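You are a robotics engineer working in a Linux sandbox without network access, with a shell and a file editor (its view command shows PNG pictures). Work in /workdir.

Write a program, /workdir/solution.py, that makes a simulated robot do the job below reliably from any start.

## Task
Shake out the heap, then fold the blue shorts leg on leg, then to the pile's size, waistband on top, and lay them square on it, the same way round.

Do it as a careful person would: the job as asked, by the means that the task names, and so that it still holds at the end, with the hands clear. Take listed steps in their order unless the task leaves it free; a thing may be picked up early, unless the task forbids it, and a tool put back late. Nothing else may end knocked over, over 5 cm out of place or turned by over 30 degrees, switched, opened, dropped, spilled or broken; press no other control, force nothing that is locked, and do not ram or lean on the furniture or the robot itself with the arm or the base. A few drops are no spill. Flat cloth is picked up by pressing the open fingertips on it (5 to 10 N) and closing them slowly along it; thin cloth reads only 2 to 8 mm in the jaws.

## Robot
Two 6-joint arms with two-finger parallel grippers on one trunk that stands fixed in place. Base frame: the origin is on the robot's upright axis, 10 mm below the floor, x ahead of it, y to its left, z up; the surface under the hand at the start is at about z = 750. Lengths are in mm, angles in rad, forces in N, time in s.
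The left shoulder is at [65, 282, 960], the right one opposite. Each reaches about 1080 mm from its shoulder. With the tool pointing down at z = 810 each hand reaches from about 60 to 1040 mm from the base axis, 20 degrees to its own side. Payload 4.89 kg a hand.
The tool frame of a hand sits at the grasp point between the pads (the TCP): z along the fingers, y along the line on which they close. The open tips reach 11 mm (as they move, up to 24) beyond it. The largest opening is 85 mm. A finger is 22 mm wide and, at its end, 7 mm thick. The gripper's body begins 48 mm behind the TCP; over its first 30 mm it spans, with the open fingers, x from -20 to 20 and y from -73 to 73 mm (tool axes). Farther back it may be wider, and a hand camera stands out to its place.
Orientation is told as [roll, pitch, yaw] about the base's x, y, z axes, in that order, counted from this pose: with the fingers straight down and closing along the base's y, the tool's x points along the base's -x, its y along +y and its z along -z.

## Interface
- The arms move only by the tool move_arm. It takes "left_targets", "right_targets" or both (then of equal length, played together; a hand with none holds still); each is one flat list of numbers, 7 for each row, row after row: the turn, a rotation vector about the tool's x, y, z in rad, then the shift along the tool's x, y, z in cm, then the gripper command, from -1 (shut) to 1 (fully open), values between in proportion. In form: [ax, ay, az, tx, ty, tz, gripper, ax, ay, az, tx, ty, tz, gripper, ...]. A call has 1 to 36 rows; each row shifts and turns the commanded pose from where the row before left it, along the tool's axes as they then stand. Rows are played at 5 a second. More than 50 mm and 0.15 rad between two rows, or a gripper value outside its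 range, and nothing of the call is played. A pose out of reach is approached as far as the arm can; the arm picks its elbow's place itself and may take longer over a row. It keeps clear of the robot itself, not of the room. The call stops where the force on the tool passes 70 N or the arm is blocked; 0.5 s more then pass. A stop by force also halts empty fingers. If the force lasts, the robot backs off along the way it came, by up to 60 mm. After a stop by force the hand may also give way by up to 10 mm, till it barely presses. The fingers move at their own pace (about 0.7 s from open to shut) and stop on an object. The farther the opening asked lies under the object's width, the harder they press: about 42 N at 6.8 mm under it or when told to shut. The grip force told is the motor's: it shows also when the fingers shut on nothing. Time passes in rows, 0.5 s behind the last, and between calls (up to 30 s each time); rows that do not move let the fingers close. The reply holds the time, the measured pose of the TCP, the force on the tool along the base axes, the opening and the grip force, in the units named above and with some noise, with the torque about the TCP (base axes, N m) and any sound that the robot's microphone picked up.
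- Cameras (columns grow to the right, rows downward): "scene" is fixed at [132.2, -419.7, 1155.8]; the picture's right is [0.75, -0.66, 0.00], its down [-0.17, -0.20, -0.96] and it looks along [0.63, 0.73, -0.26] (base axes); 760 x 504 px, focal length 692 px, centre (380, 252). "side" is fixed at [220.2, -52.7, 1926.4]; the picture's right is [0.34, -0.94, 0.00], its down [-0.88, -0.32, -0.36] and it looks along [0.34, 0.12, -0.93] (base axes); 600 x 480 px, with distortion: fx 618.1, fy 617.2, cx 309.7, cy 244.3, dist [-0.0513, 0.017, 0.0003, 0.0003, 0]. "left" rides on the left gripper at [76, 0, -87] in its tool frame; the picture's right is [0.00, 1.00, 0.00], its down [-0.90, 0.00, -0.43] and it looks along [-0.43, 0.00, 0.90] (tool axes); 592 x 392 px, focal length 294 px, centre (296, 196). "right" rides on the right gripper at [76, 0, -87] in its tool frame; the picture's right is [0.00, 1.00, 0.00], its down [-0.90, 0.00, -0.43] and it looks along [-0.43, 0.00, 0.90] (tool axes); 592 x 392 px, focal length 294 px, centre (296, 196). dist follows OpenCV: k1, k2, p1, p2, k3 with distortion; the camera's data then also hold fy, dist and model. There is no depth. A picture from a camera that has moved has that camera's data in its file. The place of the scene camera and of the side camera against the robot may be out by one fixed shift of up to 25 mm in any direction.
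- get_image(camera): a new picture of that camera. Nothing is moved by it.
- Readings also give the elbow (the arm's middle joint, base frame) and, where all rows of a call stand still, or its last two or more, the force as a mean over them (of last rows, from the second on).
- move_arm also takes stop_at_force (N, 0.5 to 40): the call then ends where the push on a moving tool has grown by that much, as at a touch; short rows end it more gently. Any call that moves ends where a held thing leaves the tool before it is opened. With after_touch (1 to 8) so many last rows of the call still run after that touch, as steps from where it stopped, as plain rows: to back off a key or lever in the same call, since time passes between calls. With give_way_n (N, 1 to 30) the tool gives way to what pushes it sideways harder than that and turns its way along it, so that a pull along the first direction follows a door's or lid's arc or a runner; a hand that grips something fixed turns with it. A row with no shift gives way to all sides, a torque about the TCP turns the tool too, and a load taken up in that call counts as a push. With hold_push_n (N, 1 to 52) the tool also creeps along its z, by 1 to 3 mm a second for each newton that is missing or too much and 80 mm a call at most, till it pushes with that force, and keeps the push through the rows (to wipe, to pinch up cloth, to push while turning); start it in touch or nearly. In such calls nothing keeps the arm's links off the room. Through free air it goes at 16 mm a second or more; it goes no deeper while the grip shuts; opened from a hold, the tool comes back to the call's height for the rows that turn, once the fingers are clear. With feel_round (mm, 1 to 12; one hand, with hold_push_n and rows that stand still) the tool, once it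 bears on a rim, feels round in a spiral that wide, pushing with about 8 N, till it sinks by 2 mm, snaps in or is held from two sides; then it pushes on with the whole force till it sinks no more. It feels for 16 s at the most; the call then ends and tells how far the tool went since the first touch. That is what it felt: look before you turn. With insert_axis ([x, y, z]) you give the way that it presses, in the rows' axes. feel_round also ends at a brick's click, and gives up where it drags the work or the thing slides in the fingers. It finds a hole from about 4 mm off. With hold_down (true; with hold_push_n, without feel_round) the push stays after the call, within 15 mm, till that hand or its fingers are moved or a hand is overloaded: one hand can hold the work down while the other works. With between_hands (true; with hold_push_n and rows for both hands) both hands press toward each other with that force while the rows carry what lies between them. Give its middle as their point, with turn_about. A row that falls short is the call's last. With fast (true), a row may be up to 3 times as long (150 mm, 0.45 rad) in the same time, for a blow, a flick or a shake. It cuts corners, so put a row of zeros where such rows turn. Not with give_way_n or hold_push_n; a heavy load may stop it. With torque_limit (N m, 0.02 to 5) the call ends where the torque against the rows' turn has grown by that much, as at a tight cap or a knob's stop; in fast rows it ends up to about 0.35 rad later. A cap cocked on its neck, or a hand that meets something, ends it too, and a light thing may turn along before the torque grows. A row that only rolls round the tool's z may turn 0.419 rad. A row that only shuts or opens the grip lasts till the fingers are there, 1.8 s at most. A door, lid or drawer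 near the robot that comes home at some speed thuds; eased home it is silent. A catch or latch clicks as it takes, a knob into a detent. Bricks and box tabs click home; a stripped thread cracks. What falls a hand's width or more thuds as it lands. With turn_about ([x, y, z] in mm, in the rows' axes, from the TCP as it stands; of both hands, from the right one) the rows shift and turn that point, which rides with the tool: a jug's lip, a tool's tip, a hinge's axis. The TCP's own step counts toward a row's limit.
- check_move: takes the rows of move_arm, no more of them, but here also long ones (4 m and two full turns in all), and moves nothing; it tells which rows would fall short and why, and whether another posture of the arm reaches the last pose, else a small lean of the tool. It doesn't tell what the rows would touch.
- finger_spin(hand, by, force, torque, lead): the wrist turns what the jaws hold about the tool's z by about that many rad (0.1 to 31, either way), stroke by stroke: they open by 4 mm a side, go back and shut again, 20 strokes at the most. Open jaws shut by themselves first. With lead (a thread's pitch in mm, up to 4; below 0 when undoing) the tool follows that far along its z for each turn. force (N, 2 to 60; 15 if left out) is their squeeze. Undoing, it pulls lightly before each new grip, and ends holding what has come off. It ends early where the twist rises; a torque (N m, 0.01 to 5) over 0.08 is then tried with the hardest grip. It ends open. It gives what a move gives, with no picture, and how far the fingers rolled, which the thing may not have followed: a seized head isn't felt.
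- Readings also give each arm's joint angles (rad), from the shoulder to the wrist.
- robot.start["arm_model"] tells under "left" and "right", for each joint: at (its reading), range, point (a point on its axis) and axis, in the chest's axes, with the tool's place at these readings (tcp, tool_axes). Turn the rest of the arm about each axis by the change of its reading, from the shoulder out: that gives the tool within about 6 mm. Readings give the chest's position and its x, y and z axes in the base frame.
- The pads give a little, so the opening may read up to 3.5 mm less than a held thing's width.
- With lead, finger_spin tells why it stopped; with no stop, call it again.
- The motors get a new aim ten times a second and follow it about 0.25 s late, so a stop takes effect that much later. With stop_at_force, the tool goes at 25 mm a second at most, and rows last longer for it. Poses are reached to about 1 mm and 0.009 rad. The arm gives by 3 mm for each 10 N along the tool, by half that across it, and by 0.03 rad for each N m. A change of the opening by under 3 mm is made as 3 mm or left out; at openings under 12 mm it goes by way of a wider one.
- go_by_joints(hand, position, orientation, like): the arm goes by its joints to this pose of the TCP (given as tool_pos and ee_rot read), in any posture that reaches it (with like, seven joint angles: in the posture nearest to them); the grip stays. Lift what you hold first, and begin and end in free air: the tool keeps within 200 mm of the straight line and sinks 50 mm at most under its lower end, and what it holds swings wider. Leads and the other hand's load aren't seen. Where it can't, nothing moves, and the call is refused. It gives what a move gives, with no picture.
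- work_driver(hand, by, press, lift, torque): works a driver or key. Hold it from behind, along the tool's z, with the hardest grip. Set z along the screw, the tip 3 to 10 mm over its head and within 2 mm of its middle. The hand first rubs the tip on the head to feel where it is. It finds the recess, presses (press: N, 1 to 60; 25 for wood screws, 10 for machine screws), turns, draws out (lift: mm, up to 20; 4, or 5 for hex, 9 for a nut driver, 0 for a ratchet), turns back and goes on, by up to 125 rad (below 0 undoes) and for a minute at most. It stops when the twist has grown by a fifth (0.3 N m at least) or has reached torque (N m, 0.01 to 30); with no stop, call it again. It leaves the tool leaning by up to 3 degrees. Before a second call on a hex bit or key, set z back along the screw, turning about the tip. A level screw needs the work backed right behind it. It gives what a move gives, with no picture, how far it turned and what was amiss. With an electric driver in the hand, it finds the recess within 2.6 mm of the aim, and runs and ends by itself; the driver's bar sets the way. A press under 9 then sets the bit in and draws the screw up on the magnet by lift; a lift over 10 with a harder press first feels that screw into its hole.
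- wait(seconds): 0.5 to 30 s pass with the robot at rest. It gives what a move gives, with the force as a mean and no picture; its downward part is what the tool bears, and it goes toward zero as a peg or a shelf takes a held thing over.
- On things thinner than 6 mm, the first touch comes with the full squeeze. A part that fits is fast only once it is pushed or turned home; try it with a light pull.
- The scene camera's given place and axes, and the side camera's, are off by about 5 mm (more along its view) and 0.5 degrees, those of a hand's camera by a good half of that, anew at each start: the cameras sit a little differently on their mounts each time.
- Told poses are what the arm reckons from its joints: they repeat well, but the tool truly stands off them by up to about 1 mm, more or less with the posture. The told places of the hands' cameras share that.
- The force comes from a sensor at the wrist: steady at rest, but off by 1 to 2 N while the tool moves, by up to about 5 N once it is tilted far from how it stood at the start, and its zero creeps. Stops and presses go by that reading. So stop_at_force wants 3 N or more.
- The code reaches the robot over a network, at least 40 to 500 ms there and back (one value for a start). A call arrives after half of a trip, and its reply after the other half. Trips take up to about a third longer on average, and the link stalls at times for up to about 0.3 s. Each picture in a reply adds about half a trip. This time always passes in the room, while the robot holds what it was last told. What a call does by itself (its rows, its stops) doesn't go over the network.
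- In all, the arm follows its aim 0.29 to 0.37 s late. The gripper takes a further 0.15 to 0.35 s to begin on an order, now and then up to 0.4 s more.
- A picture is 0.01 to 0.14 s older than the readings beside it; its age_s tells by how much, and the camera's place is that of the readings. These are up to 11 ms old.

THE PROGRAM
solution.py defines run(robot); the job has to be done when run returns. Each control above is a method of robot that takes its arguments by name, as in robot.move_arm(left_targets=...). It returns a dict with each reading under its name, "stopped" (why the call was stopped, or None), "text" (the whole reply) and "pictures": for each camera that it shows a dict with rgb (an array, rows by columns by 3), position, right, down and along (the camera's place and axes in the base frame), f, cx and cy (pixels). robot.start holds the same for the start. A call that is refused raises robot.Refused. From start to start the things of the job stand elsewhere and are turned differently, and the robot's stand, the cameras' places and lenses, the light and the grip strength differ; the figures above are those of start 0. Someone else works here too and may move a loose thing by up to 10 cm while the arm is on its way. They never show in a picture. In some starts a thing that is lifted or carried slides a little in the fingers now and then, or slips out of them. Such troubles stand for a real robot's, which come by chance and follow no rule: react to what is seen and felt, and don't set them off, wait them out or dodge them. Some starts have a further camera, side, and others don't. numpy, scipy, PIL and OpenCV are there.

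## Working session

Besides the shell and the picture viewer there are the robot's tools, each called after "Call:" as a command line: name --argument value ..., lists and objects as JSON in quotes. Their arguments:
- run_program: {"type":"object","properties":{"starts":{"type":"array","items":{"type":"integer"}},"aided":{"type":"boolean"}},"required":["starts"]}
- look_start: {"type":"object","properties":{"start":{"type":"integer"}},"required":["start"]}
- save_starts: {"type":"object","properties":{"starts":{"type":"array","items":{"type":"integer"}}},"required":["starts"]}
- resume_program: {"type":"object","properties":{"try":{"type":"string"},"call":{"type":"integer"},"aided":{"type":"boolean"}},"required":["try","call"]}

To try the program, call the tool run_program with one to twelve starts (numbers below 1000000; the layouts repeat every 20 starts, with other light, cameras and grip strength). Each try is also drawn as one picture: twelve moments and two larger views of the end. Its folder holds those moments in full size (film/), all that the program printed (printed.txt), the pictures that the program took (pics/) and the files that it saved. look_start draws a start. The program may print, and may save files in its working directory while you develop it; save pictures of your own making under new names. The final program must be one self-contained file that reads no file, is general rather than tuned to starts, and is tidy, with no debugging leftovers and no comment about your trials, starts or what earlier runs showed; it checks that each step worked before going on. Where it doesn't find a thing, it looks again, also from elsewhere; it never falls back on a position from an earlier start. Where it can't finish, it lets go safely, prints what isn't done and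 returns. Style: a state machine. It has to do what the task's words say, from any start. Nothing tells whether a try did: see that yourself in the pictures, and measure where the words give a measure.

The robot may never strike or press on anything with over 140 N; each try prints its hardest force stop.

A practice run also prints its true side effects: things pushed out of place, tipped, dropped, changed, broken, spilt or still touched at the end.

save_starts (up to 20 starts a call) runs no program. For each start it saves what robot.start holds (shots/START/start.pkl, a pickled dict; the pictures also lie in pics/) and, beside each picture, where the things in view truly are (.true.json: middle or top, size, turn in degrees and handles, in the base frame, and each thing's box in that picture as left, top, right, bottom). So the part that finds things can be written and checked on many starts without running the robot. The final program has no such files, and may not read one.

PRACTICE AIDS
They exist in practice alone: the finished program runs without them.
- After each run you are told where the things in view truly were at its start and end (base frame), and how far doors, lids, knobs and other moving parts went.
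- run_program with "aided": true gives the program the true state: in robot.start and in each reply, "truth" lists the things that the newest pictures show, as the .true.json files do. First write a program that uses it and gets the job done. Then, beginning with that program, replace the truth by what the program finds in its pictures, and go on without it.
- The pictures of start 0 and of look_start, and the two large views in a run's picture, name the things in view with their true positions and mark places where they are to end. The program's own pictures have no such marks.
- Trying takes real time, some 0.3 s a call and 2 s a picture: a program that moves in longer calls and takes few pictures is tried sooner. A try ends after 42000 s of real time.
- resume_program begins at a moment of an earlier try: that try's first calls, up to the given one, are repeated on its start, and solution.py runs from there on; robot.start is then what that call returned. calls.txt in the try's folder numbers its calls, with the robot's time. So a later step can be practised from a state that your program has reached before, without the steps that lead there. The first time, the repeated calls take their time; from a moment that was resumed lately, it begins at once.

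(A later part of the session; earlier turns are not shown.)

View /workdir/v/side0.jpg

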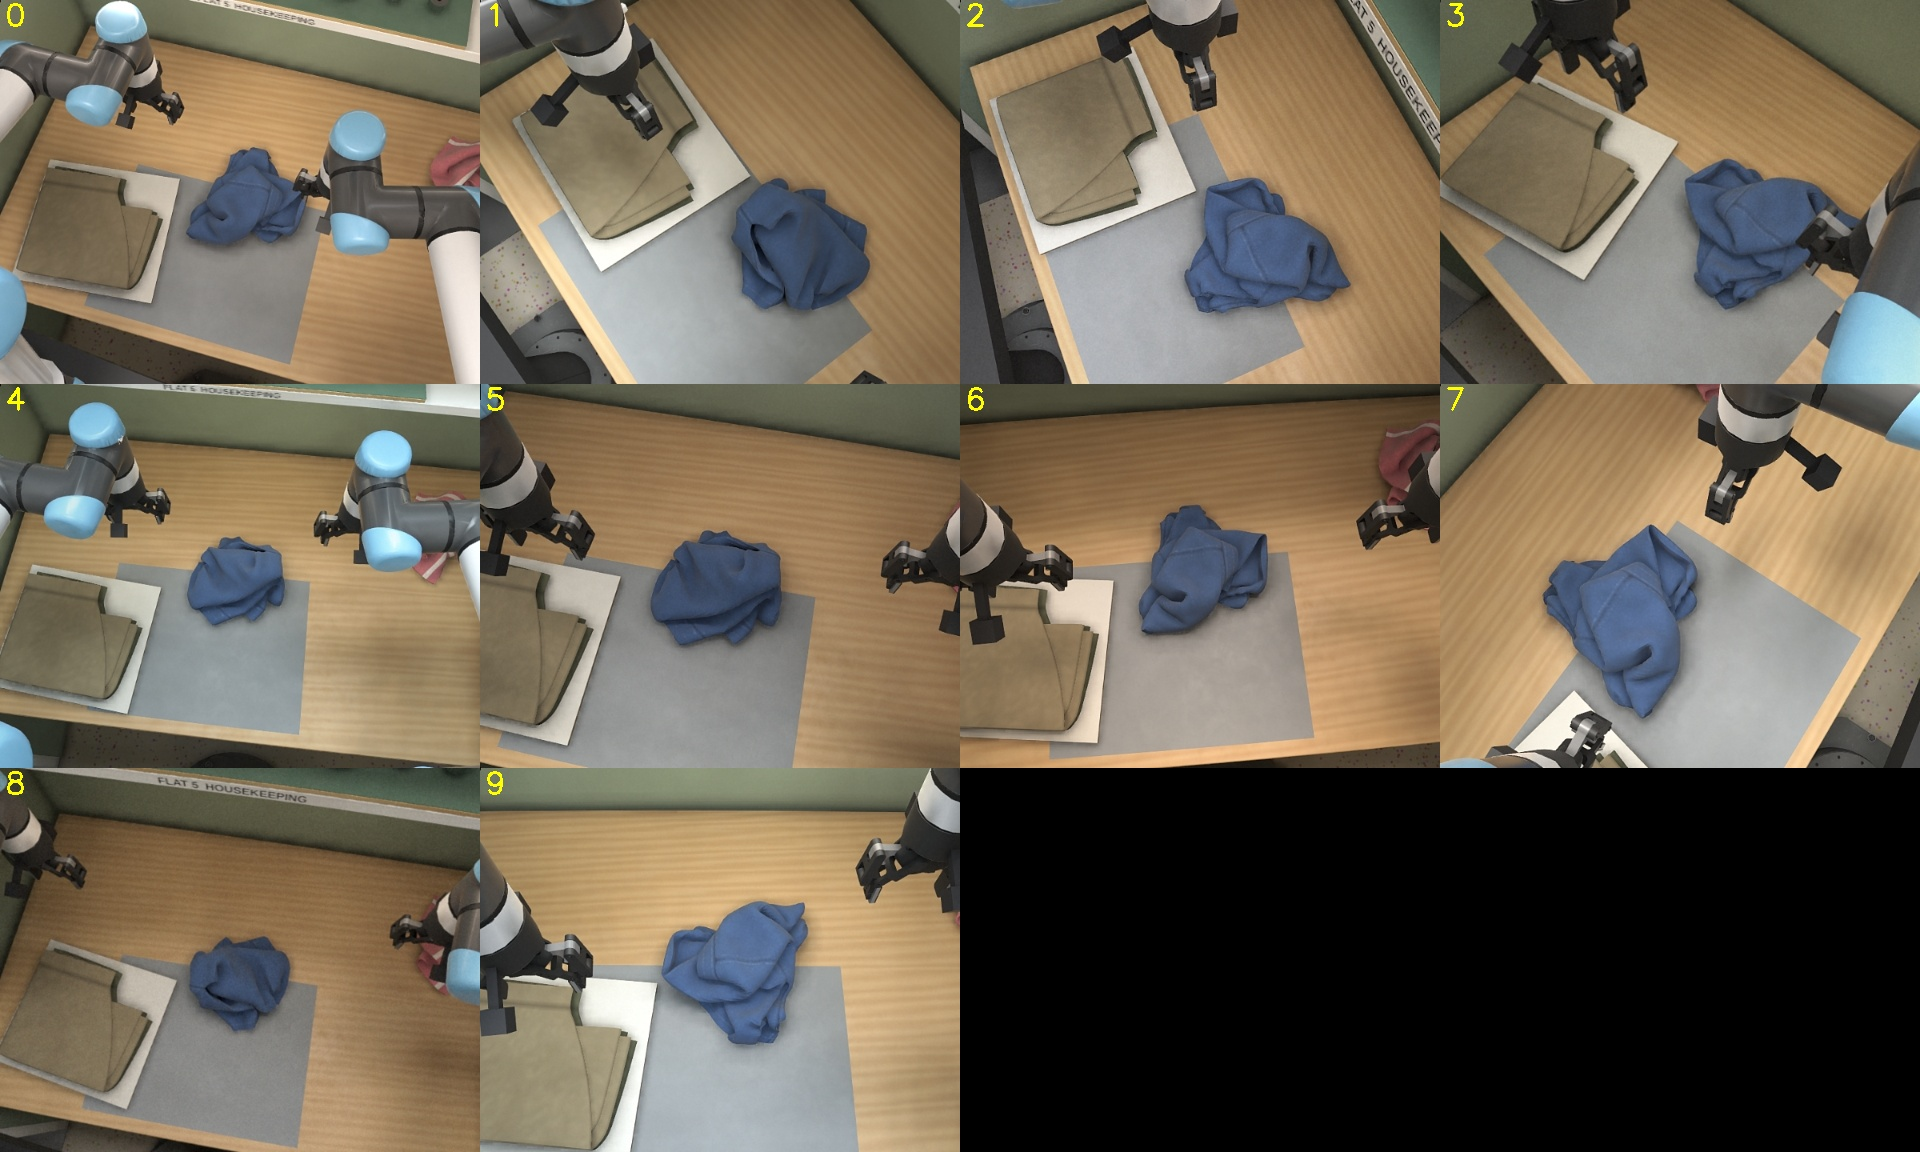

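View /workdir/v/side1.jpg

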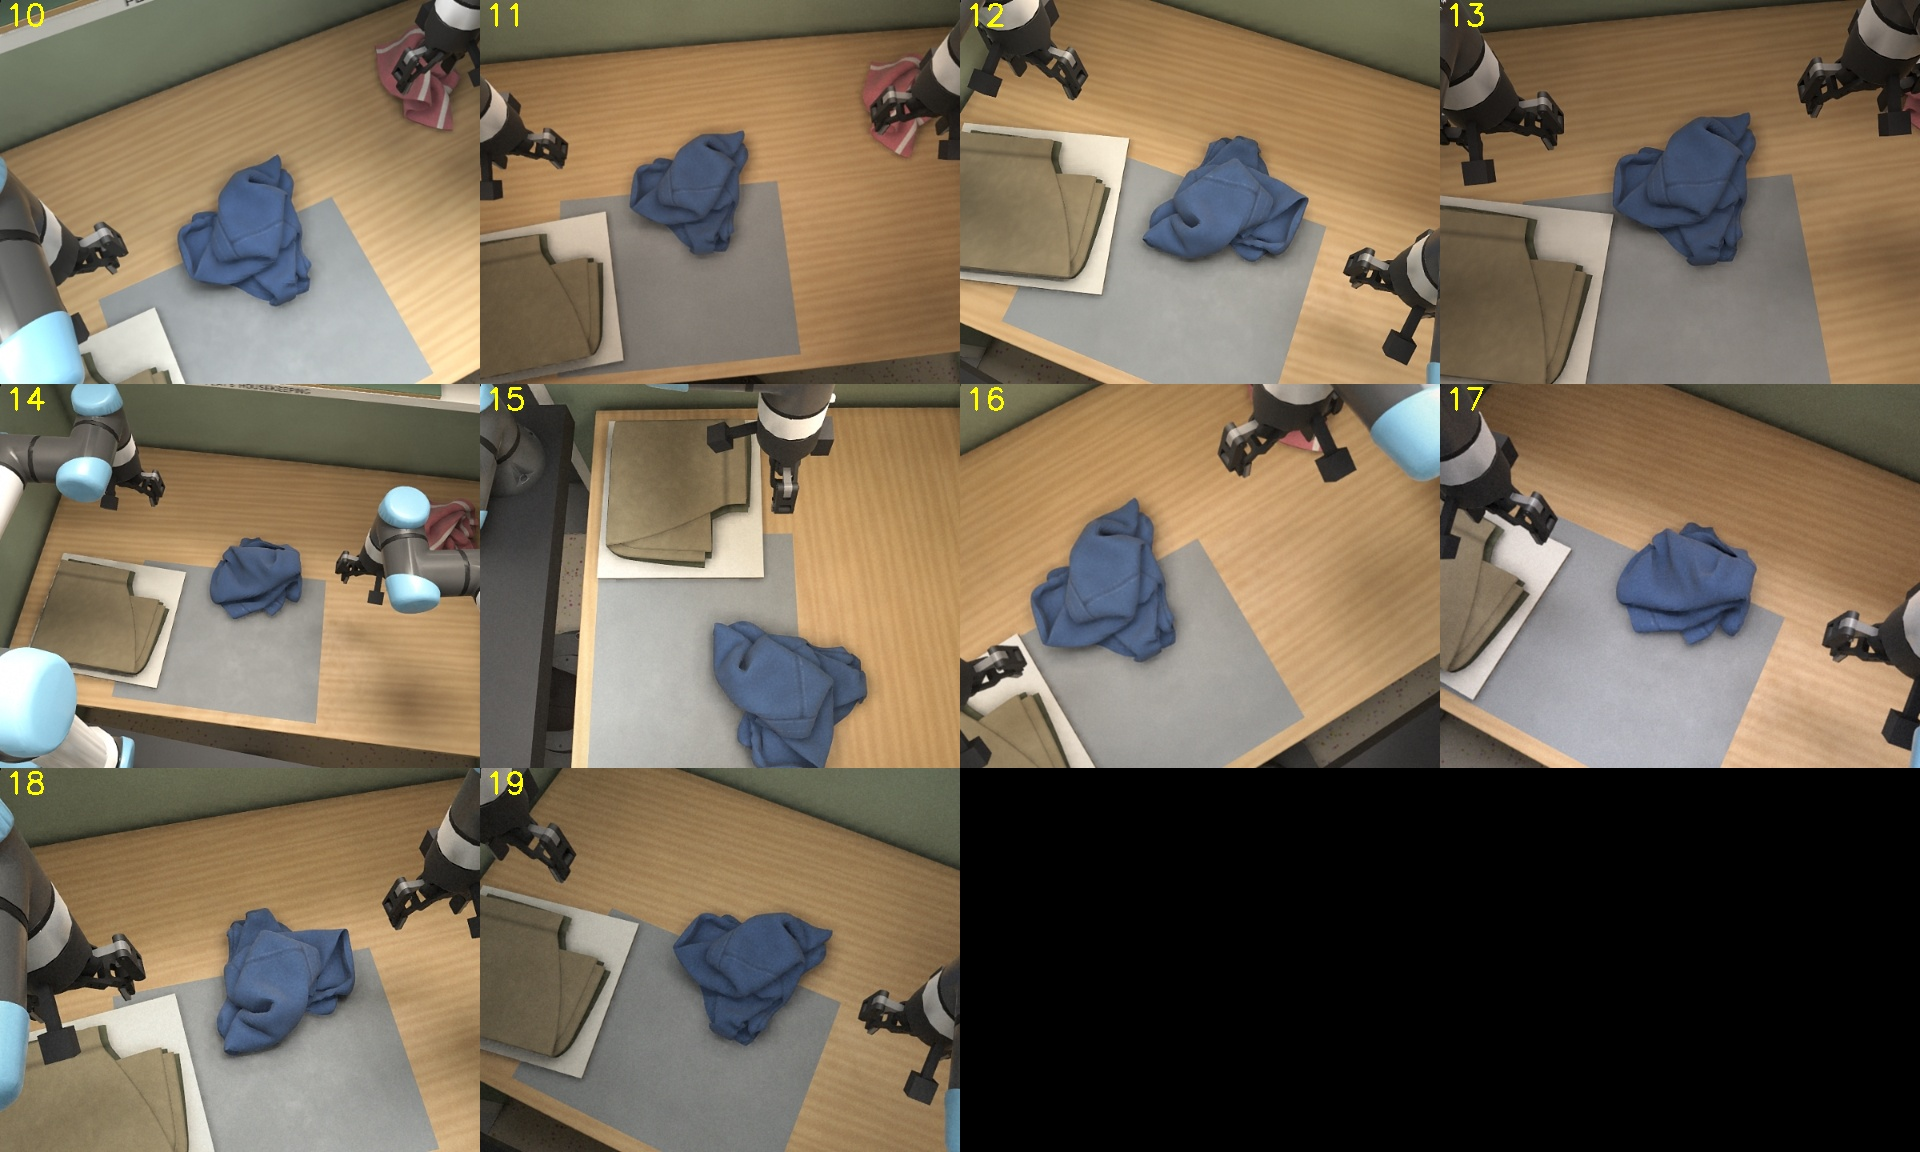

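View /workdir/v/scene0.jpg

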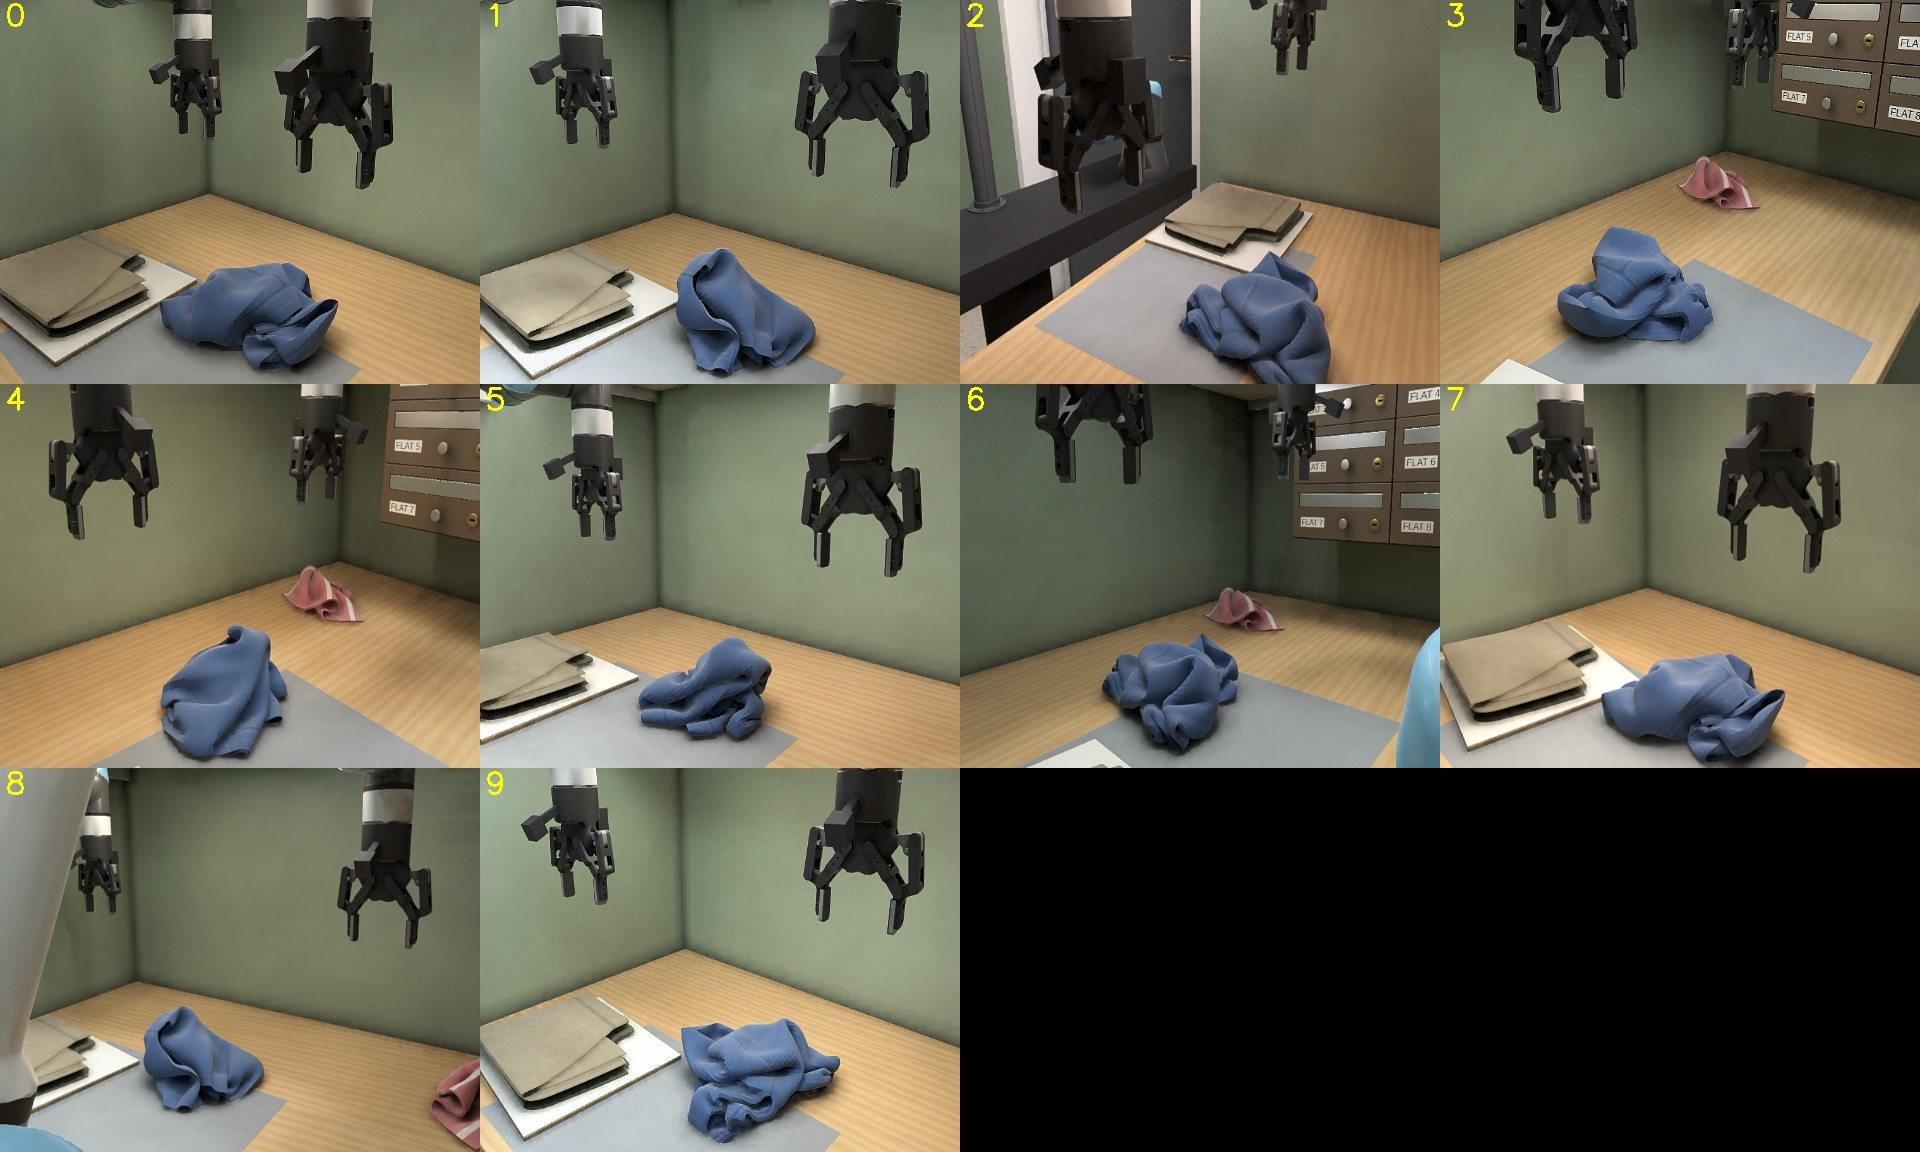

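View /workdir/v/scene1.jpg

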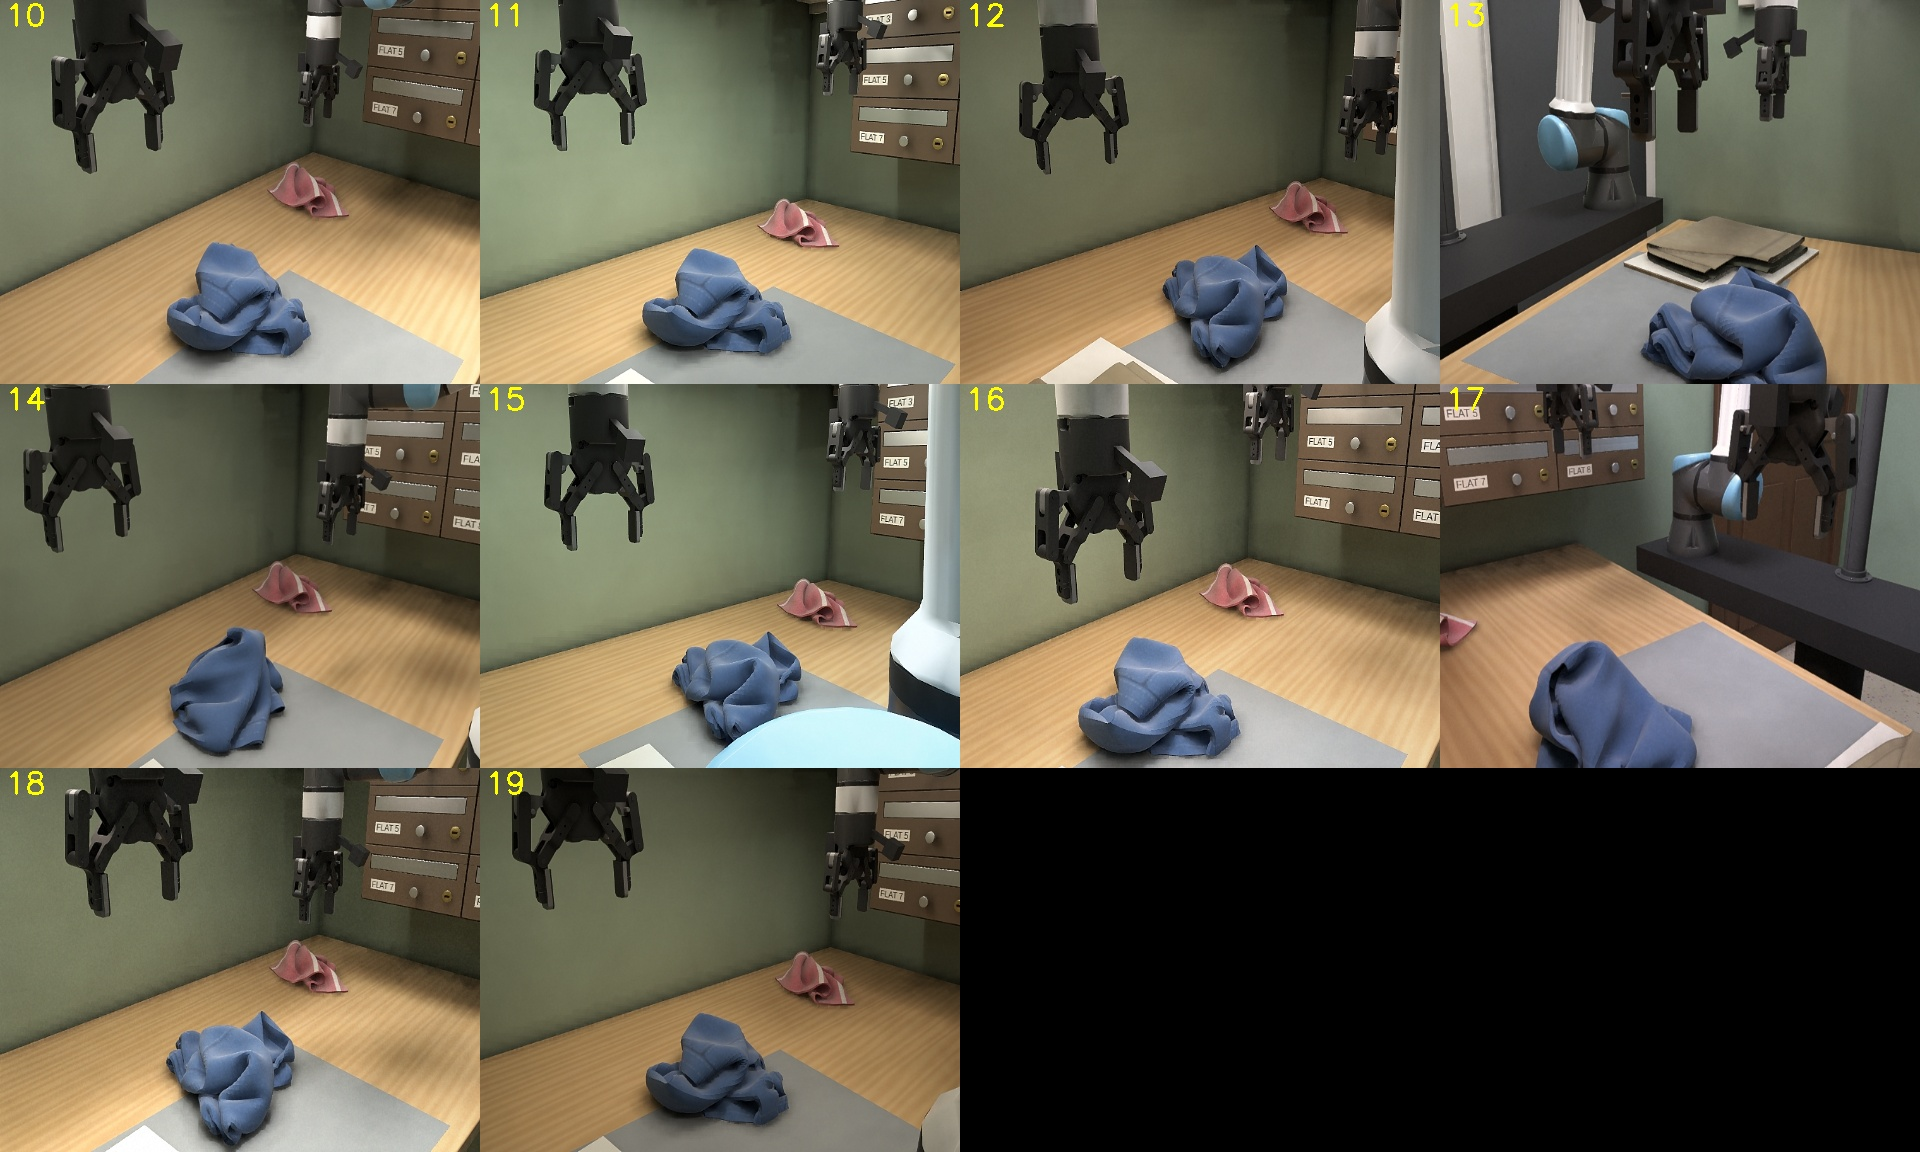

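```bash
cd /workdir && python3 -c "
import json,glob
for s in range(20):
    seen={}
    for f in sorted(glob.glob(f'shots/{s}/pics/*.true.json')):
        for t in json.load(open(f))['things']:
            k=(t['name'],tuple(t.get('centre',t.get('top',[]))))
            seen[k]=t
    print('---',s)
    for k,t in seen.items():
        if t['name']=='blue shorts': print('  blue',t['centre'],t['top_z'],t['lies_open'])
        else: print('  ',t['name'],k[1],t.get('size'),t.get('yaw'),t.get('foot_top_z'))
"
```

```text
--- 0
  blue [625.0, 83.0, 780.0] 844.0 0.21
   folded shorts (436.0, 412.0, 783.0) [317.0, 278.0, 16.0] -79.0 [775.0, 791.0]
   folded shorts (432.0, 403.0, 766.0) [317.0, 278.0, 16.0] -81.0 [755.0, 777.0]
   work board (442.0, 411.0, 754.0) [350.0, 320.0, 9.0] -80.0 [749.0, 758.0]
   work board (863.0, 240.0, 1374.0) [860.0, 340.0, 9.0] -86.0 [1369.0, 1378.0]
--- 1
  blue [655.0, -136.0, 776.0] 864.0 0.18
   folded shorts (528.0, 194.0, 775.0) [317.0, 278.0, 16.0] -95.0 [767.0, 784.0]
   folded shorts (519.0, 183.0, 759.0) [317.0, 278.0, 16.0] -97.0 [748.0, 770.0]
   work board (533.0, 191.0, 747.0) [350.0, 320.0, 9.0] -96.0 [742.0, 751.0]
--- 2
  blue [653.0, 76.0, 764.0] 828.0 0.21
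   work board (860.0, 246.0, 1358.0) [860.0, 340.0, 9.0] -85.0 [1354.0, 1363.0]
   folded shorts (396.0, 392.0, 767.0) [317.0, 278.0, 16.0] -83.0 [759.0, 775.0]
   folded shorts (390.0, 378.0, 750.0) [317.0, 278.0, 16.0] -86.0 [740.0, 761.0]
   work board (401.0, 390.0, 738.0) [350.0, 320.0, 9.0] -85.0 [734.0, 743.0]
--- 3
  blue [655.0, -40.0, 779.0] 843.0 0.21
   folded shorts (508.0, 337.0, 781.0) [317.0, 278.0, 16.0] -78.0 [773.0, 789.0]
   folded shorts (502.0, 334.0, 764.0) [317.0, 278.0, 16.0] -81.0 [754.0, 775.0]
   work board (514.0, 335.0, 752.0) [350.0, 320.0, 9.0] -79.0 [748.0, 757.0]
   letter flap of flat 7 (528.0, -602.0, 1048.0) None None None
   letter box door of flat 5 (528.0, -601.0, 1139.0) None None None
   letter box door of flat 7 (528.0, -601.0, 1014.0) None None None
   letter flap of flat 5 (528.0, -602.0, 1173.0) None None None
   letter box lock of flat 5 (427.0, -607.0, 1123.0) None None None
   letter box lock of flat 7 (427.0, -607.0, 998.0) None None None
--- 4
  blue [630.0, -33.0, 769.0] 858.0 0.18
   letter flap of flat 7 (519.0, -583.0, 1036.0) None None None
   letter box door of flat 7 (519.0, -582.0, 1002.0) None None None
   letter box door of flat 5 (519.0, -582.0, 1127.0) None None None
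   letter flap of flat 5 (519.0, -583.0, 1161.0) None None None
   folded shorts (475.0, 376.0, 769.0) [317.0, 278.0, 16.0] -98.0 [761.0, 777.0]
   letter box lock of flat 7 (418.0, -587.0, 986.0) None None None
   work board (880.0, 112.0, 1360.0) [860.0, 340.0, 9.0] -95.0 [1356.0, 1365.0]
   letter box lock of flat 5 (418.0, -587.0, 1111.0) None None None
   folded shorts (466.0, 368.0, 752.0) [317.0, 278.0, 16.0] -101.0 [742.0, 763.0]
   work board (480.0, 373.0, 740.0) [350.0, 320.0, 9.0] -99.0 [736.0, 745.0]
--- 5
  blue [637.0, 47.0, 775.0] 864.0 0.18
   folded shorts (439.0, 421.0, 775.0) [317.0, 278.0, 16.0] -86.0 [767.0, 783.0]
   folded shorts (433.0, 407.0, 759.0) [317.0, 278.0, 16.0] -88.0 [748.0, 769.0]
   work board (445.0, 419.0, 747.0) [350.0, 320.0, 9.0] -87.0 [742.0, 751.0]
   guest towel (871.0, -439.0, 766.0) None None None
--- 6
  blue [604.0, 29.0, 780.0] 844.0 0.21
   letter box door of flat 5 (534.0, -551.0, 1141.0) None None None
   letter flap of flat 7 (534.0, -552.0, 1049.0) None None None
   letter flap of flat 5 (534.0, -552.0, 1174.0) None None None
   letter box door of flat 7 (534.0, -551.0, 1016.0) None None None
   letter box lock of flat 5 (433.0, -562.0, 1124.0) None None None
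   folded shorts (464.0, 404.0, 782.0) [317.0, 278.0, 16.0] -97.0 [774.0, 790.0]
   letter box lock of flat 7 (433.0, -562.0, 999.0) None None None
   folded shorts (456.0, 398.0, 766.0) [317.0, 278.0, 16.0] -99.0 [755.0, 776.0]
   work board (469.0, 400.0, 754.0) [350.0, 320.0, 9.0] -98.0 [749.0, 758.0]
   letter box door of flat 6 (264.0, -543.0, 1141.0) None None None
   letter flap of flat 8 (264.0, -544.0, 1049.0) None None None
   letter flap of flat 6 (264.0, -544.0, 1174.0) None None None
   letter box door of flat 8 (264.0, -543.0, 1016.0) None None None
--- 7
  blue [644.0, -90.0, 772.0] 837.0 0.21
   folded shorts (545.0, 272.0, 775.0) [317.0, 278.0, 16.0] -104.0 [767.0, 783.0]
   folded shorts (539.0, 269.0, 758.0) [317.0, 278.0, 16.0] -107.0 [748.0, 769.0]
   work board (550.0, 268.0, 746.0) [350.0, 320.0, 9.0] -106.0 [742.0, 751.0]
--- 8
  blue [647.0, 21.0, 767.0] 855.0 0.18
   folded shorts (454.0, 342.0, 766.0) [317.0, 278.0, 16.0] -93.0 [758.0, 775.0]
   guest towel (894.0, -498.0, 757.0) None None None
   folded shorts (448.0, 338.0, 750.0) [317.0, 278.0, 16.0] -95.0 [739.0, 761.0]
   work board (459.0, 339.0, 738.0) [350.0, 320.0, 9.0] -94.0 [733.0, 742.0]
--- 9
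  blue [674.0, -104.0, 773.0] 838.0 0.21
   folded shorts (527.0, 263.0, 776.0) [317.0, 278.0, 16.0] -99.0 [768.0, 784.0]
   folded shorts (518.0, 255.0, 759.0) [317.0, 278.0, 16.0] -102.0 [749.0, 770.0]
   work board (532.0, 259.0, 747.0) [350.0, 320.0, 9.0] -101.0 [743.0, 752.0]
--- 10
  blue [629.0, 4.0, 768.0] 832.0 0.21
   letter box door of flat 7 (515.0, -560.0, 1004.0) None None None
   letter flap of flat 7 (516.0, -561.0, 1037.0) None None None
   letter box door of flat 5 (515.0, -560.0, 1129.0) None None None
   letter flap of flat 5 (516.0, -561.0, 1162.0) None None None
   guest towel (790.0, -519.0, 761.0) None None None
   letter box lock of flat 7 (415.0, -568.0, 987.0) None None None
   letter box lock of flat 5 (415.0, -568.0, 1112.0) None None None
   folded shorts (433.0, 416.0, 770.0) [317.0, 278.0, 16.0] -92.0 [762.0, 778.0]
   folded shorts (425.0, 403.0, 754.0) [317.0, 278.0, 16.0] -95.0 [743.0, 764.0]
   work board (438.0, 413.0, 742.0) [350.0, 320.0, 9.0] -93.0 [737.0, 746.0]
   work board (858.0, 142.0, 1362.0) [860.0, 340.0, 9.0] -93.0 [1357.0, 1366.0]
--- 11
  blue [673.0, 36.0, 771.0] 835.0 0.21
   letter box door of flat 5 (646.0, -538.0, 1131.0) None None None
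   letter flap of flat 7 (646.0, -539.0, 1040.0) None None None
   letter flap of flat 5 (646.0, -539.0, 1165.0) None None None
   letter box door of flat 7 (646.0, -538.0, 1006.0) None None None
   letter box lock of flat 5 (548.0, -562.0, 1115.0) None None None
   letter box lock of flat 7 (548.0, -562.0, 990.0) None None None
   folded shorts (426.0, 385.0, 773.0) [317.0, 278.0, 16.0] -78.0 [765.0, 781.0]
   folded shorts (422.0, 375.0, 756.0) [317.0, 278.0, 16.0] -80.0 [746.0, 767.0]
   work board (432.0, 383.0, 744.0) [350.0, 320.0, 9.0] -79.0 [740.0, 749.0]
   letter box door of flat 8 (377.0, -564.0, 1006.0) None None None
   guest towel (911.0, -456.0, 763.0) None None None
--- 12
  blue [625.0, 82.0, 769.0] 833.0 0.21
   folded shorts (457.0, 430.0, 771.0) [317.0, 278.0, 16.0] -69.0 [763.0, 779.0]
   letter box door of flat 7 (626.0, -503.0, 1004.0) None None None
   folded shorts (453.0, 426.0, 754.0) [317.0, 278.0, 16.0] -71.0 [744.0, 765.0]
   work board (463.0, 430.0, 742.0) [350.0, 320.0, 9.0] -70.0 [738.0, 747.0]
   letter box door of flat 5 (626.0, -503.0, 1129.0) None None None
   letter flap of flat 5 (626.0, -503.0, 1163.0) None None None
--- 13
  blue [610.0, -26.0, 773.0] 837.0 0.21
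   folded shorts (446.0, 331.0, 776.0) [317.0, 278.0, 16.0] -101.0 [768.0, 784.0]
   folded shorts (441.0, 329.0, 759.0) [317.0, 278.0, 16.0] -104.0 [749.0, 770.0]
   work board (451.0, 328.0, 747.0) [350.0, 320.0, 9.0] -102.0 [743.0, 752.0]
--- 14
  blue [615.0, 52.0, 764.0] 853.0 0.18
   letter box door of flat 7 (577.0, -507.0, 998.0) None None None
   letter flap of flat 7 (578.0, -508.0, 1031.0) None None None
   letter box lock of flat 7 (478.0, -526.0, 981.0) None None None
   letter box door of flat 5 (577.0, -507.0, 1123.0) None None None
   letter box lock of flat 5 (478.0, -526.0, 1106.0) None None None
   letter flap of flat 5 (578.0, -508.0, 1156.0) None None None
   folded shorts (433.0, 435.0, 764.0) [317.0, 278.0, 16.0] -89.0 [756.0, 772.0]
   folded shorts (426.0, 424.0, 748.0) [317.0, 278.0, 16.0] -91.0 [737.0, 758.0]
   work board (439.0, 433.0, 736.0) [350.0, 320.0, 9.0] -90.0 [731.0, 740.0]
   work board (843.0, 228.0, 1356.0) [860.0, 340.0, 9.0] -87.0 [1351.0, 1360.0]
   letter box door of flat 8 (308.0, -521.0, 998.0) None None None
   letter flap of flat 8 (308.0, -521.0, 1031.0) None None None
   letter box door of flat 6 (308.0, -521.0, 1123.0) None None None
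   letter flap of flat 6 (308.0, -521.0, 1156.0) None None None
--- 15
  blue [586.0, -12.0, 766.0] 830.0 0.21
   folded shorts (392.0, 377.0, 768.0) [317.0, 278.0, 16.0] -89.0 [760.0, 776.0]
   folded shorts (385.0, 363.0, 751.0) [317.0, 278.0, 16.0] -92.0 [741.0, 762.0]
   work board (397.0, 375.0, 739.0) [350.0, 320.0, 9.0] -90.0 [735.0, 744.0]
   letter flap of flat 7 (535.0, -595.0, 1035.0) None None None
   letter box door of flat 5 (535.0, -594.0, 1126.0) None None None
   letter box door of flat 7 (535.0, -594.0, 1001.0) None None None
   letter flap of flat 5 (535.0, -595.0, 1160.0) None None None
--- 16
  blue [629.0, 6.0, 777.0] 841.0 0.21
   letter box door of flat 5 (538.0, -562.0, 1138.0) None None None
   folded shorts (471.0, 365.0, 779.0) [317.0, 278.0, 16.0] -86.0 [771.0, 787.0]
   letter flap of flat 5 (538.0, -563.0, 1171.0) None None None
   letter flap of flat 7 (538.0, -563.0, 1046.0) None None None
   folded shorts (465.0, 355.0, 763.0) [317.0, 278.0, 16.0] -89.0 [752.0, 773.0]
   letter box door of flat 7 (538.0, -562.0, 1013.0) None None None
   work board (476.0, 363.0, 751.0) [350.0, 320.0, 9.0] -87.0 [746.0, 755.0]
   letter box lock of flat 5 (438.0, -574.0, 1121.0) None None None
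   letter box lock of flat 7 (438.0, -574.0, 996.0) None None None
   letter box door of flat 6 (268.0, -558.0, 1138.0) None None None
   letter flap of flat 6 (268.0, -559.0, 1171.0) None None None
   letter flap of flat 8 (268.0, -559.0, 1046.0) None None None
   letter box door of flat 8 (268.0, -558.0, 1013.0) None None None
--- 17
  blue [641.0, -57.0, 779.0] 868.0 0.18
   letter flap of flat 7 (519.0, -604.0, 1046.0) None None None
   letter box door of flat 5 (519.0, -603.0, 1138.0) None None None
   letter box door of flat 7 (519.0, -603.0, 1013.0) None None None
   letter flap of flat 5 (519.0, -604.0, 1171.0) None None None
   letter box lock of flat 5 (418.0, -607.0, 1121.0) None None None
   letter box lock of flat 7 (418.0, -607.0, 996.0) None None None
   folded shorts (493.0, 390.0, 779.0) [317.0, 278.0, 16.0] -96.0 [771.0, 787.0]
   folded shorts (484.0, 378.0, 763.0) [317.0, 278.0, 16.0] -99.0 [752.0, 773.0]
   letter flap of flat 8 (251.0, -577.0, 1046.0) None None None
   letter box door of flat 6 (251.0, -576.0, 1138.0) None None None
   letter box door of flat 8 (251.0, -576.0, 1013.0) None None None
   work board (499.0, 387.0, 751.0) [350.0, 320.0, 9.0] -97.0 [746.0, 755.0]
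   letter flap of flat 6 (251.0, -577.0, 1171.0) None None None
--- 18
  blue [615.0, -28.0, 773.0] 837.0 0.21
   folded shorts (476.0, 335.0, 775.0) [317.0, 278.0, 16.0] -89.0 [767.0, 783.0]
   folded shorts (470.0, 326.0, 758.0) [317.0, 278.0, 16.0] -91.0 [748.0, 769.0]
   work board (482.0, 333.0, 746.0) [350.0, 320.0, 9.0] -90.0 [742.0, 751.0]
   letter box door of flat 7 (515.0, -604.0, 1008.0) None None None
   letter flap of flat 7 (516.0, -605.0, 1042.0) None None None
   letter box door of flat 5 (515.0, -604.0, 1133.0) None None None
   letter box lock of flat 7 (415.0, -610.0, 992.0) None None None
   letter flap of flat 5 (516.0, -605.0, 1167.0) None None None
   letter box lock of flat 5 (415.0, -610.0, 1117.0) None None None
--- 19
  blue [629.0, 21.0, 765.0] 829.0 0.21
   letter box door of flat 7 (528.0, -546.0, 1000.0) None None None
   letter flap of flat 7 (528.0, -547.0, 1034.0) None None None
   letter box door of flat 5 (528.0, -546.0, 1125.0) None None None
   letter box lock of flat 7 (427.0, -556.0, 984.0) None None None
   letter flap of flat 5 (528.0, -547.0, 1159.0) None None None
   folded shorts (445.0, 421.0, 767.0) [317.0, 278.0, 16.0] -82.0 [759.0, 775.0]
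   folded shorts (442.0, 414.0, 750.0) [317.0, 278.0, 16.0] -84.0 [740.0, 761.0]
   work board (451.0, 420.0, 738.0) [350.0, 320.0, 9.0] -83.0 [734.0, 743.0]
```

```bash
cd /workdir && mkdir -p dev && cat > dev/base0.py <<'EOF'
import time, pickle
import numpy as np, cv2
from scipy.spatial.transform import Rotation as Rot, Slerp
R0=np.diag([-1.,1.,-1.])
HANDS=('left','right')
def rpy(r=0,p=0,y=0): return Rot.from_euler('xyz',[r,p,y]).as_matrix()@R0
class Rig:
    def __init__(s,robot):
        s.r=robot; s.last=robot.start; s.n=0
        s.g={h:(1.0 if s.last[h+'_opening']>80 else (-1.0 if s.last[h+'_finger_force']>5 else s.last[h+'_opening']/42.5-1)) for h in HANDS}
    def pos(s,h): return np.array(s.last[h+'_tool_pos'],float)
    def rot(s,h): return rpy(*s.last[h+'_ee_rot'])
    def show(s,tag=''):
        L=s.last
        print(tag,'t',L['time'],'stop',L['stopped'],'pics',list(L.get('pictures',{}).keys()),'wall %.1f'%(time.time()%10000))
        for h in HANDS: print('   ',h,L[h+'_tool_pos'],L[h+'_ee_rot'],'F',L[h+'_contact_force'],'op',L[h+'_opening'],L[h+'_finger_force'])
        for t in L.get('truth',[]) if isinstance(L.get('truth',[]),list) else L['truth'].get('things',[]):
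            if t['name']=='blue shorts': print('    ',{k:v for k,v in t.items() if k not in('name','box')})
    def play(s,paths,**kw):
        n=max(len(v) for v in paths.values())
        for i0 in range(0,n,36):
            args={}
            for h,path in paths.items():
                p,R=s.pos(h),s.rot(h); rows=[]
                for i in range(i0,min(n,i0+36)):
                    q,Q,g=path[min(i,len(path)-1)]
                    rows+=list(Rot.from_matrix(R.T@Q).as_rotvec())+list(R.T@(q-p)/10)+[g]
                    p,R=q,Q; s.g[h]=g
                args[h+'_targets']=[float(x) for x in rows]
            s.last=s.r.move_arm(**args,**kw)
            if s.last['stopped']: break
        return s.last
    def move(s,step=45,turn=0.13,hold=0,**kw):
        goals={h:kw.pop(h) for h in HANDS if h in kw}
        n=1; G={}
        for h,g in goals.items():
            p,R,gr=(list(g)+[None,None])[:3]
            p=s.pos(h) if p is None else np.array(p,float); R=s.rot(h) if R is None else R; gr=s.g[h] if gr is None else gr
            w=Rot.from_matrix(s.rot(h).T@R).as_rotvec()
            n=max(n,int(np.ceil(np.linalg.norm(p-s.pos(h))/step)),int(np.ceil(np.linalg.norm(w)/turn)))
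            G[h]=(p,w,gr)
        paths={h:[(s.pos(h)+(p-s.pos(h))*min(1,i/n),s.rot(h)@Rot.from_rotvec(w*min(1,i/n)).as_matrix(),gr) for i in range(1,n+1+hold)] for h,(p,w,gr) in G.items()}
        return s.play(paths,**kw)
    def grip(s,seq,**kw):
        s.last=s.r.move_arm(**{h+'_targets':[float(x) for g in gs for x in [0]*6+[g]] for h,gs in seq.items()},**kw)
        for h,gs in seq.items(): s.g[h]=gs[-1]
    def pic(s,cam):
        rep=s.r.get_image(camera=cam)
        s.rep=rep
        return rep['pictures'][cam]
EOF
cat > dev/t1.py <<'EOF'
def run(robot):
    import os
    print(os.getcwd(), os.cpu_count())
    g=Rig(robot); g.show('start')
    print(robot.start.get('truth'))
    g.move(left=((440,400,1100),rpy(0,0.44,0)),right=((500,-100,1200),rpy(0,0.3,0))); g.show('look')
    print(g.last['text']); print(g.last.keys())
    g.pic('left'); print(g.rep.keys(), g.rep['text']); g.pic('right'); g.show('pics')
    g.move(right=((450,-250,800),rpy())); g.show('above')
    g.move(right=((450,-250,730),rpy()),step=5,stop_at_force=4); g.show('touch'); print(g.last['text'])
    g.grip({'right':[1,1,1]}); g.show('still')
    g.move(right=((450,-250,900),rpy())); g.show('up')
    g.move(right=((625,83,900),rpy()),left=((400,400,1100),rpy())); g.show('over')
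    g.move(right=((625,83,760),rpy()),step=5,stop_at_force=5); g.show('touch')
    g.grip({'right':list(np.linspace(0.8,-1,8))+[-1,-1]}); g.show('shut'); print(g.last['text'])
    g.pic('scene')
    g.move(right=((520,0,1000),rpy())); g.show('lift')
    g.move(right=((480,-50,1350),rpy()),hold=3); g.show('lift')
    g.move(left=((480,400,1050),rpy(0,-1.13,-1.57)),hold=3); g.show('look')
    for c in ('left','right','scene','side'): g.pic(c)
    print(g.rep.get('truth'))
    g.show('end')
EOF
cat dev/base0.py dev/t1.py > solution.py
```

```text
(no output)
```

Call:
run_program --starts '[0]' --aided true

```text
start 0: the program ran to its end; ended at 34 s after 18 calls; force stops 0; side effects: gl shorts is still touched; picture: runs/002_start0/film.png
truly, at the start (base frame, mm): blue shorts middle [625.0, 83.0, 780.0], its own corners (two of the hem, then the upper outer ends) [[602.0, 130.0, 751.0], [600.0, 17.0, 751.0], [574.0, 24.0, 778.0], [571.0, 102.0, 751.0]], the middle of its top edge [651.0, 1.0, 799.0], 21% lying open; folded shorts middle [436.0, 412.0, 783.0], turned -79.0 degrees; folded shorts middle [432.0, 403.0, 766.0], turned -81.0 degrees; work board middle [442.0, 411.0, 754.0], turned -80.0 degrees; work board middle [863.0, 240.0, 1374.0], turned -86.0 degrees
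truly, at the end (base frame, mm): blue shorts middle [489.0, -47.0, 1222.0], its own corners (two of the hem, then the upper outer ends) [[535.0, -44.0, 963.0], [518.0, -59.0, 1078.0], [450.0, -75.0, 1262.0], [434.0, -69.0, 1205.0]], the middle of its top edge [514.0, -88.0, 1301.0], 12% lying open; folded shorts middle [436.0, 412.0, 783.0], turned -79.0 degrees; folded shorts middle [432.0, 403.0, 766.0], turned -81.0 degrees; work board middle [442.0, 411.0, 754.0], turned -80.0 degrees
0.4] [0.0, 0.003, -0.002] F [0.1, 0.0, -2.7] op 15.6 38.1
     {'centre': [489.0, -47.0, 1222.0], 'corners': [[343.0, -9.0, 1149.0], [345.0, -52.0, 1184.0], [557.0, -142.0, 1244.0], [602.0, -30.0, 1205.0]], 'top_z': 1380.0, 'own_corners': [[536.0, -48.0, 964.0], [518.0, -59.0, 1078.0], [450.0, -74.0, 1262.0], [434.0, -68.0, 1205.0]], 'lies_open': 0.12, 'neck': [514.0, -87.0, 1301.0]}
look t 33.6 stop stopped in row 12 (left hand): the arm was blocked (forearm on something outside); the commanded pose is now the measured one pics [] wall 8082.6
    left [452.9, 398.5, 1067.6] [-0.281, -0.752, -0.873] F [0.6, -0.1, 2.5] op 85.3 0.0
    right [480.1, -50.9, 1350.2] [0.0, 0.003, -0.002] F [0.2, -0.2, -2.5] op 15.6 38.1
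     {'centre': [490.0, -47.0, 1222.0], 'corners': [[481.0, 64.0, 1121.0], [345.0, -51.0, 1183.0], [557.0, -143.0, 1244.0], [599.0, -19.0, 1201.0]], 'top_z': 1380.0, 'own_corners': [[536.0, -49.0, 963.0], [518.0, -60.0, 1078.0], [450.0, -75.0, 1262.0], [434.0, -69.0, 1205.0]], 'lies_open': 0.13, 'neck': [515.0, -88.0, 1301.0]}
[{'name': 'blue shorts', 'centre': [489.0, -47.0, 1222.0], 'corners': [[485.0, 65.0, 1108.0], [345.0, -52.0, 1184.0], [557.0, -143.0, 1244.0], [604.0, -32.0, 1206.0]], 'top_z': 1380.0, 'own_corners': [[536.0, -43.0, 963.0], [518.0, -58.0, 1077.0], [450.0, -74.0, 1262.0], [434.0, -68.0, 1205.0]], 'lies_open': 0.12, 'neck': [514.0, -88.0, 1301.0]}, {'name': 'folded shorts', 'centre': [436.0, 412.0, 783.0], 'size': [317.0, 278.0, 16.0], 'yaw': -79.0, 'tilt': 0, 'foot_top_z': [775.0, 791.0]}, {'name': 'folded shorts', 'centre': [432.0, 403.0, 766.0], 'size': [317.0, 278.0, 16.0], 'yaw': -81.0, 'tilt': 0, 'foot_top_z': [755.0, 777.0]}, {'name': 'work board', 'centre': [442.0, 411.0, 754.0], 'size': [350.0, 320.0, 9.0], 'yaw': -80.0, 'tilt': 0, 'foot_top_z': [749.0, 758.0]}]
end t 33.6 stop stopped in row 12 (left hand): the arm was blocked (forearm on something outside); the commanded pose is now the measured one pics [] wall 8091.2
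    left [452.9, 398.5, 1067.6] [-0.281, -0.752, -0.873] F [0.6, -0.1, 2.5] op 85.3 0.0
    right [480.1, -50.9, 1350.2] [0.0, 0.003, -0.002] F [0.2, -0.2, -2.5] op 15.6 38.1
     {'centre': [490.0, -47.0, 1222.0], 'corners': [[481.0, 64.0, 1121.0], [345.0, -51.0, 1183.0], [557.0, -143.0, 1244.0], [599.0, -19.0, 1201.0]], 'top_z': 1380.0, 'own_corners': [[536.0, -49.0, 963.0], [518.0, -60.0, 1078.0], [450.0, -75.0, 1262.0], [434.0, -69.0, 1205.0]], 'lies_open': 0.13, 'neck': [515.0, -88.0, 1301.0]}
```

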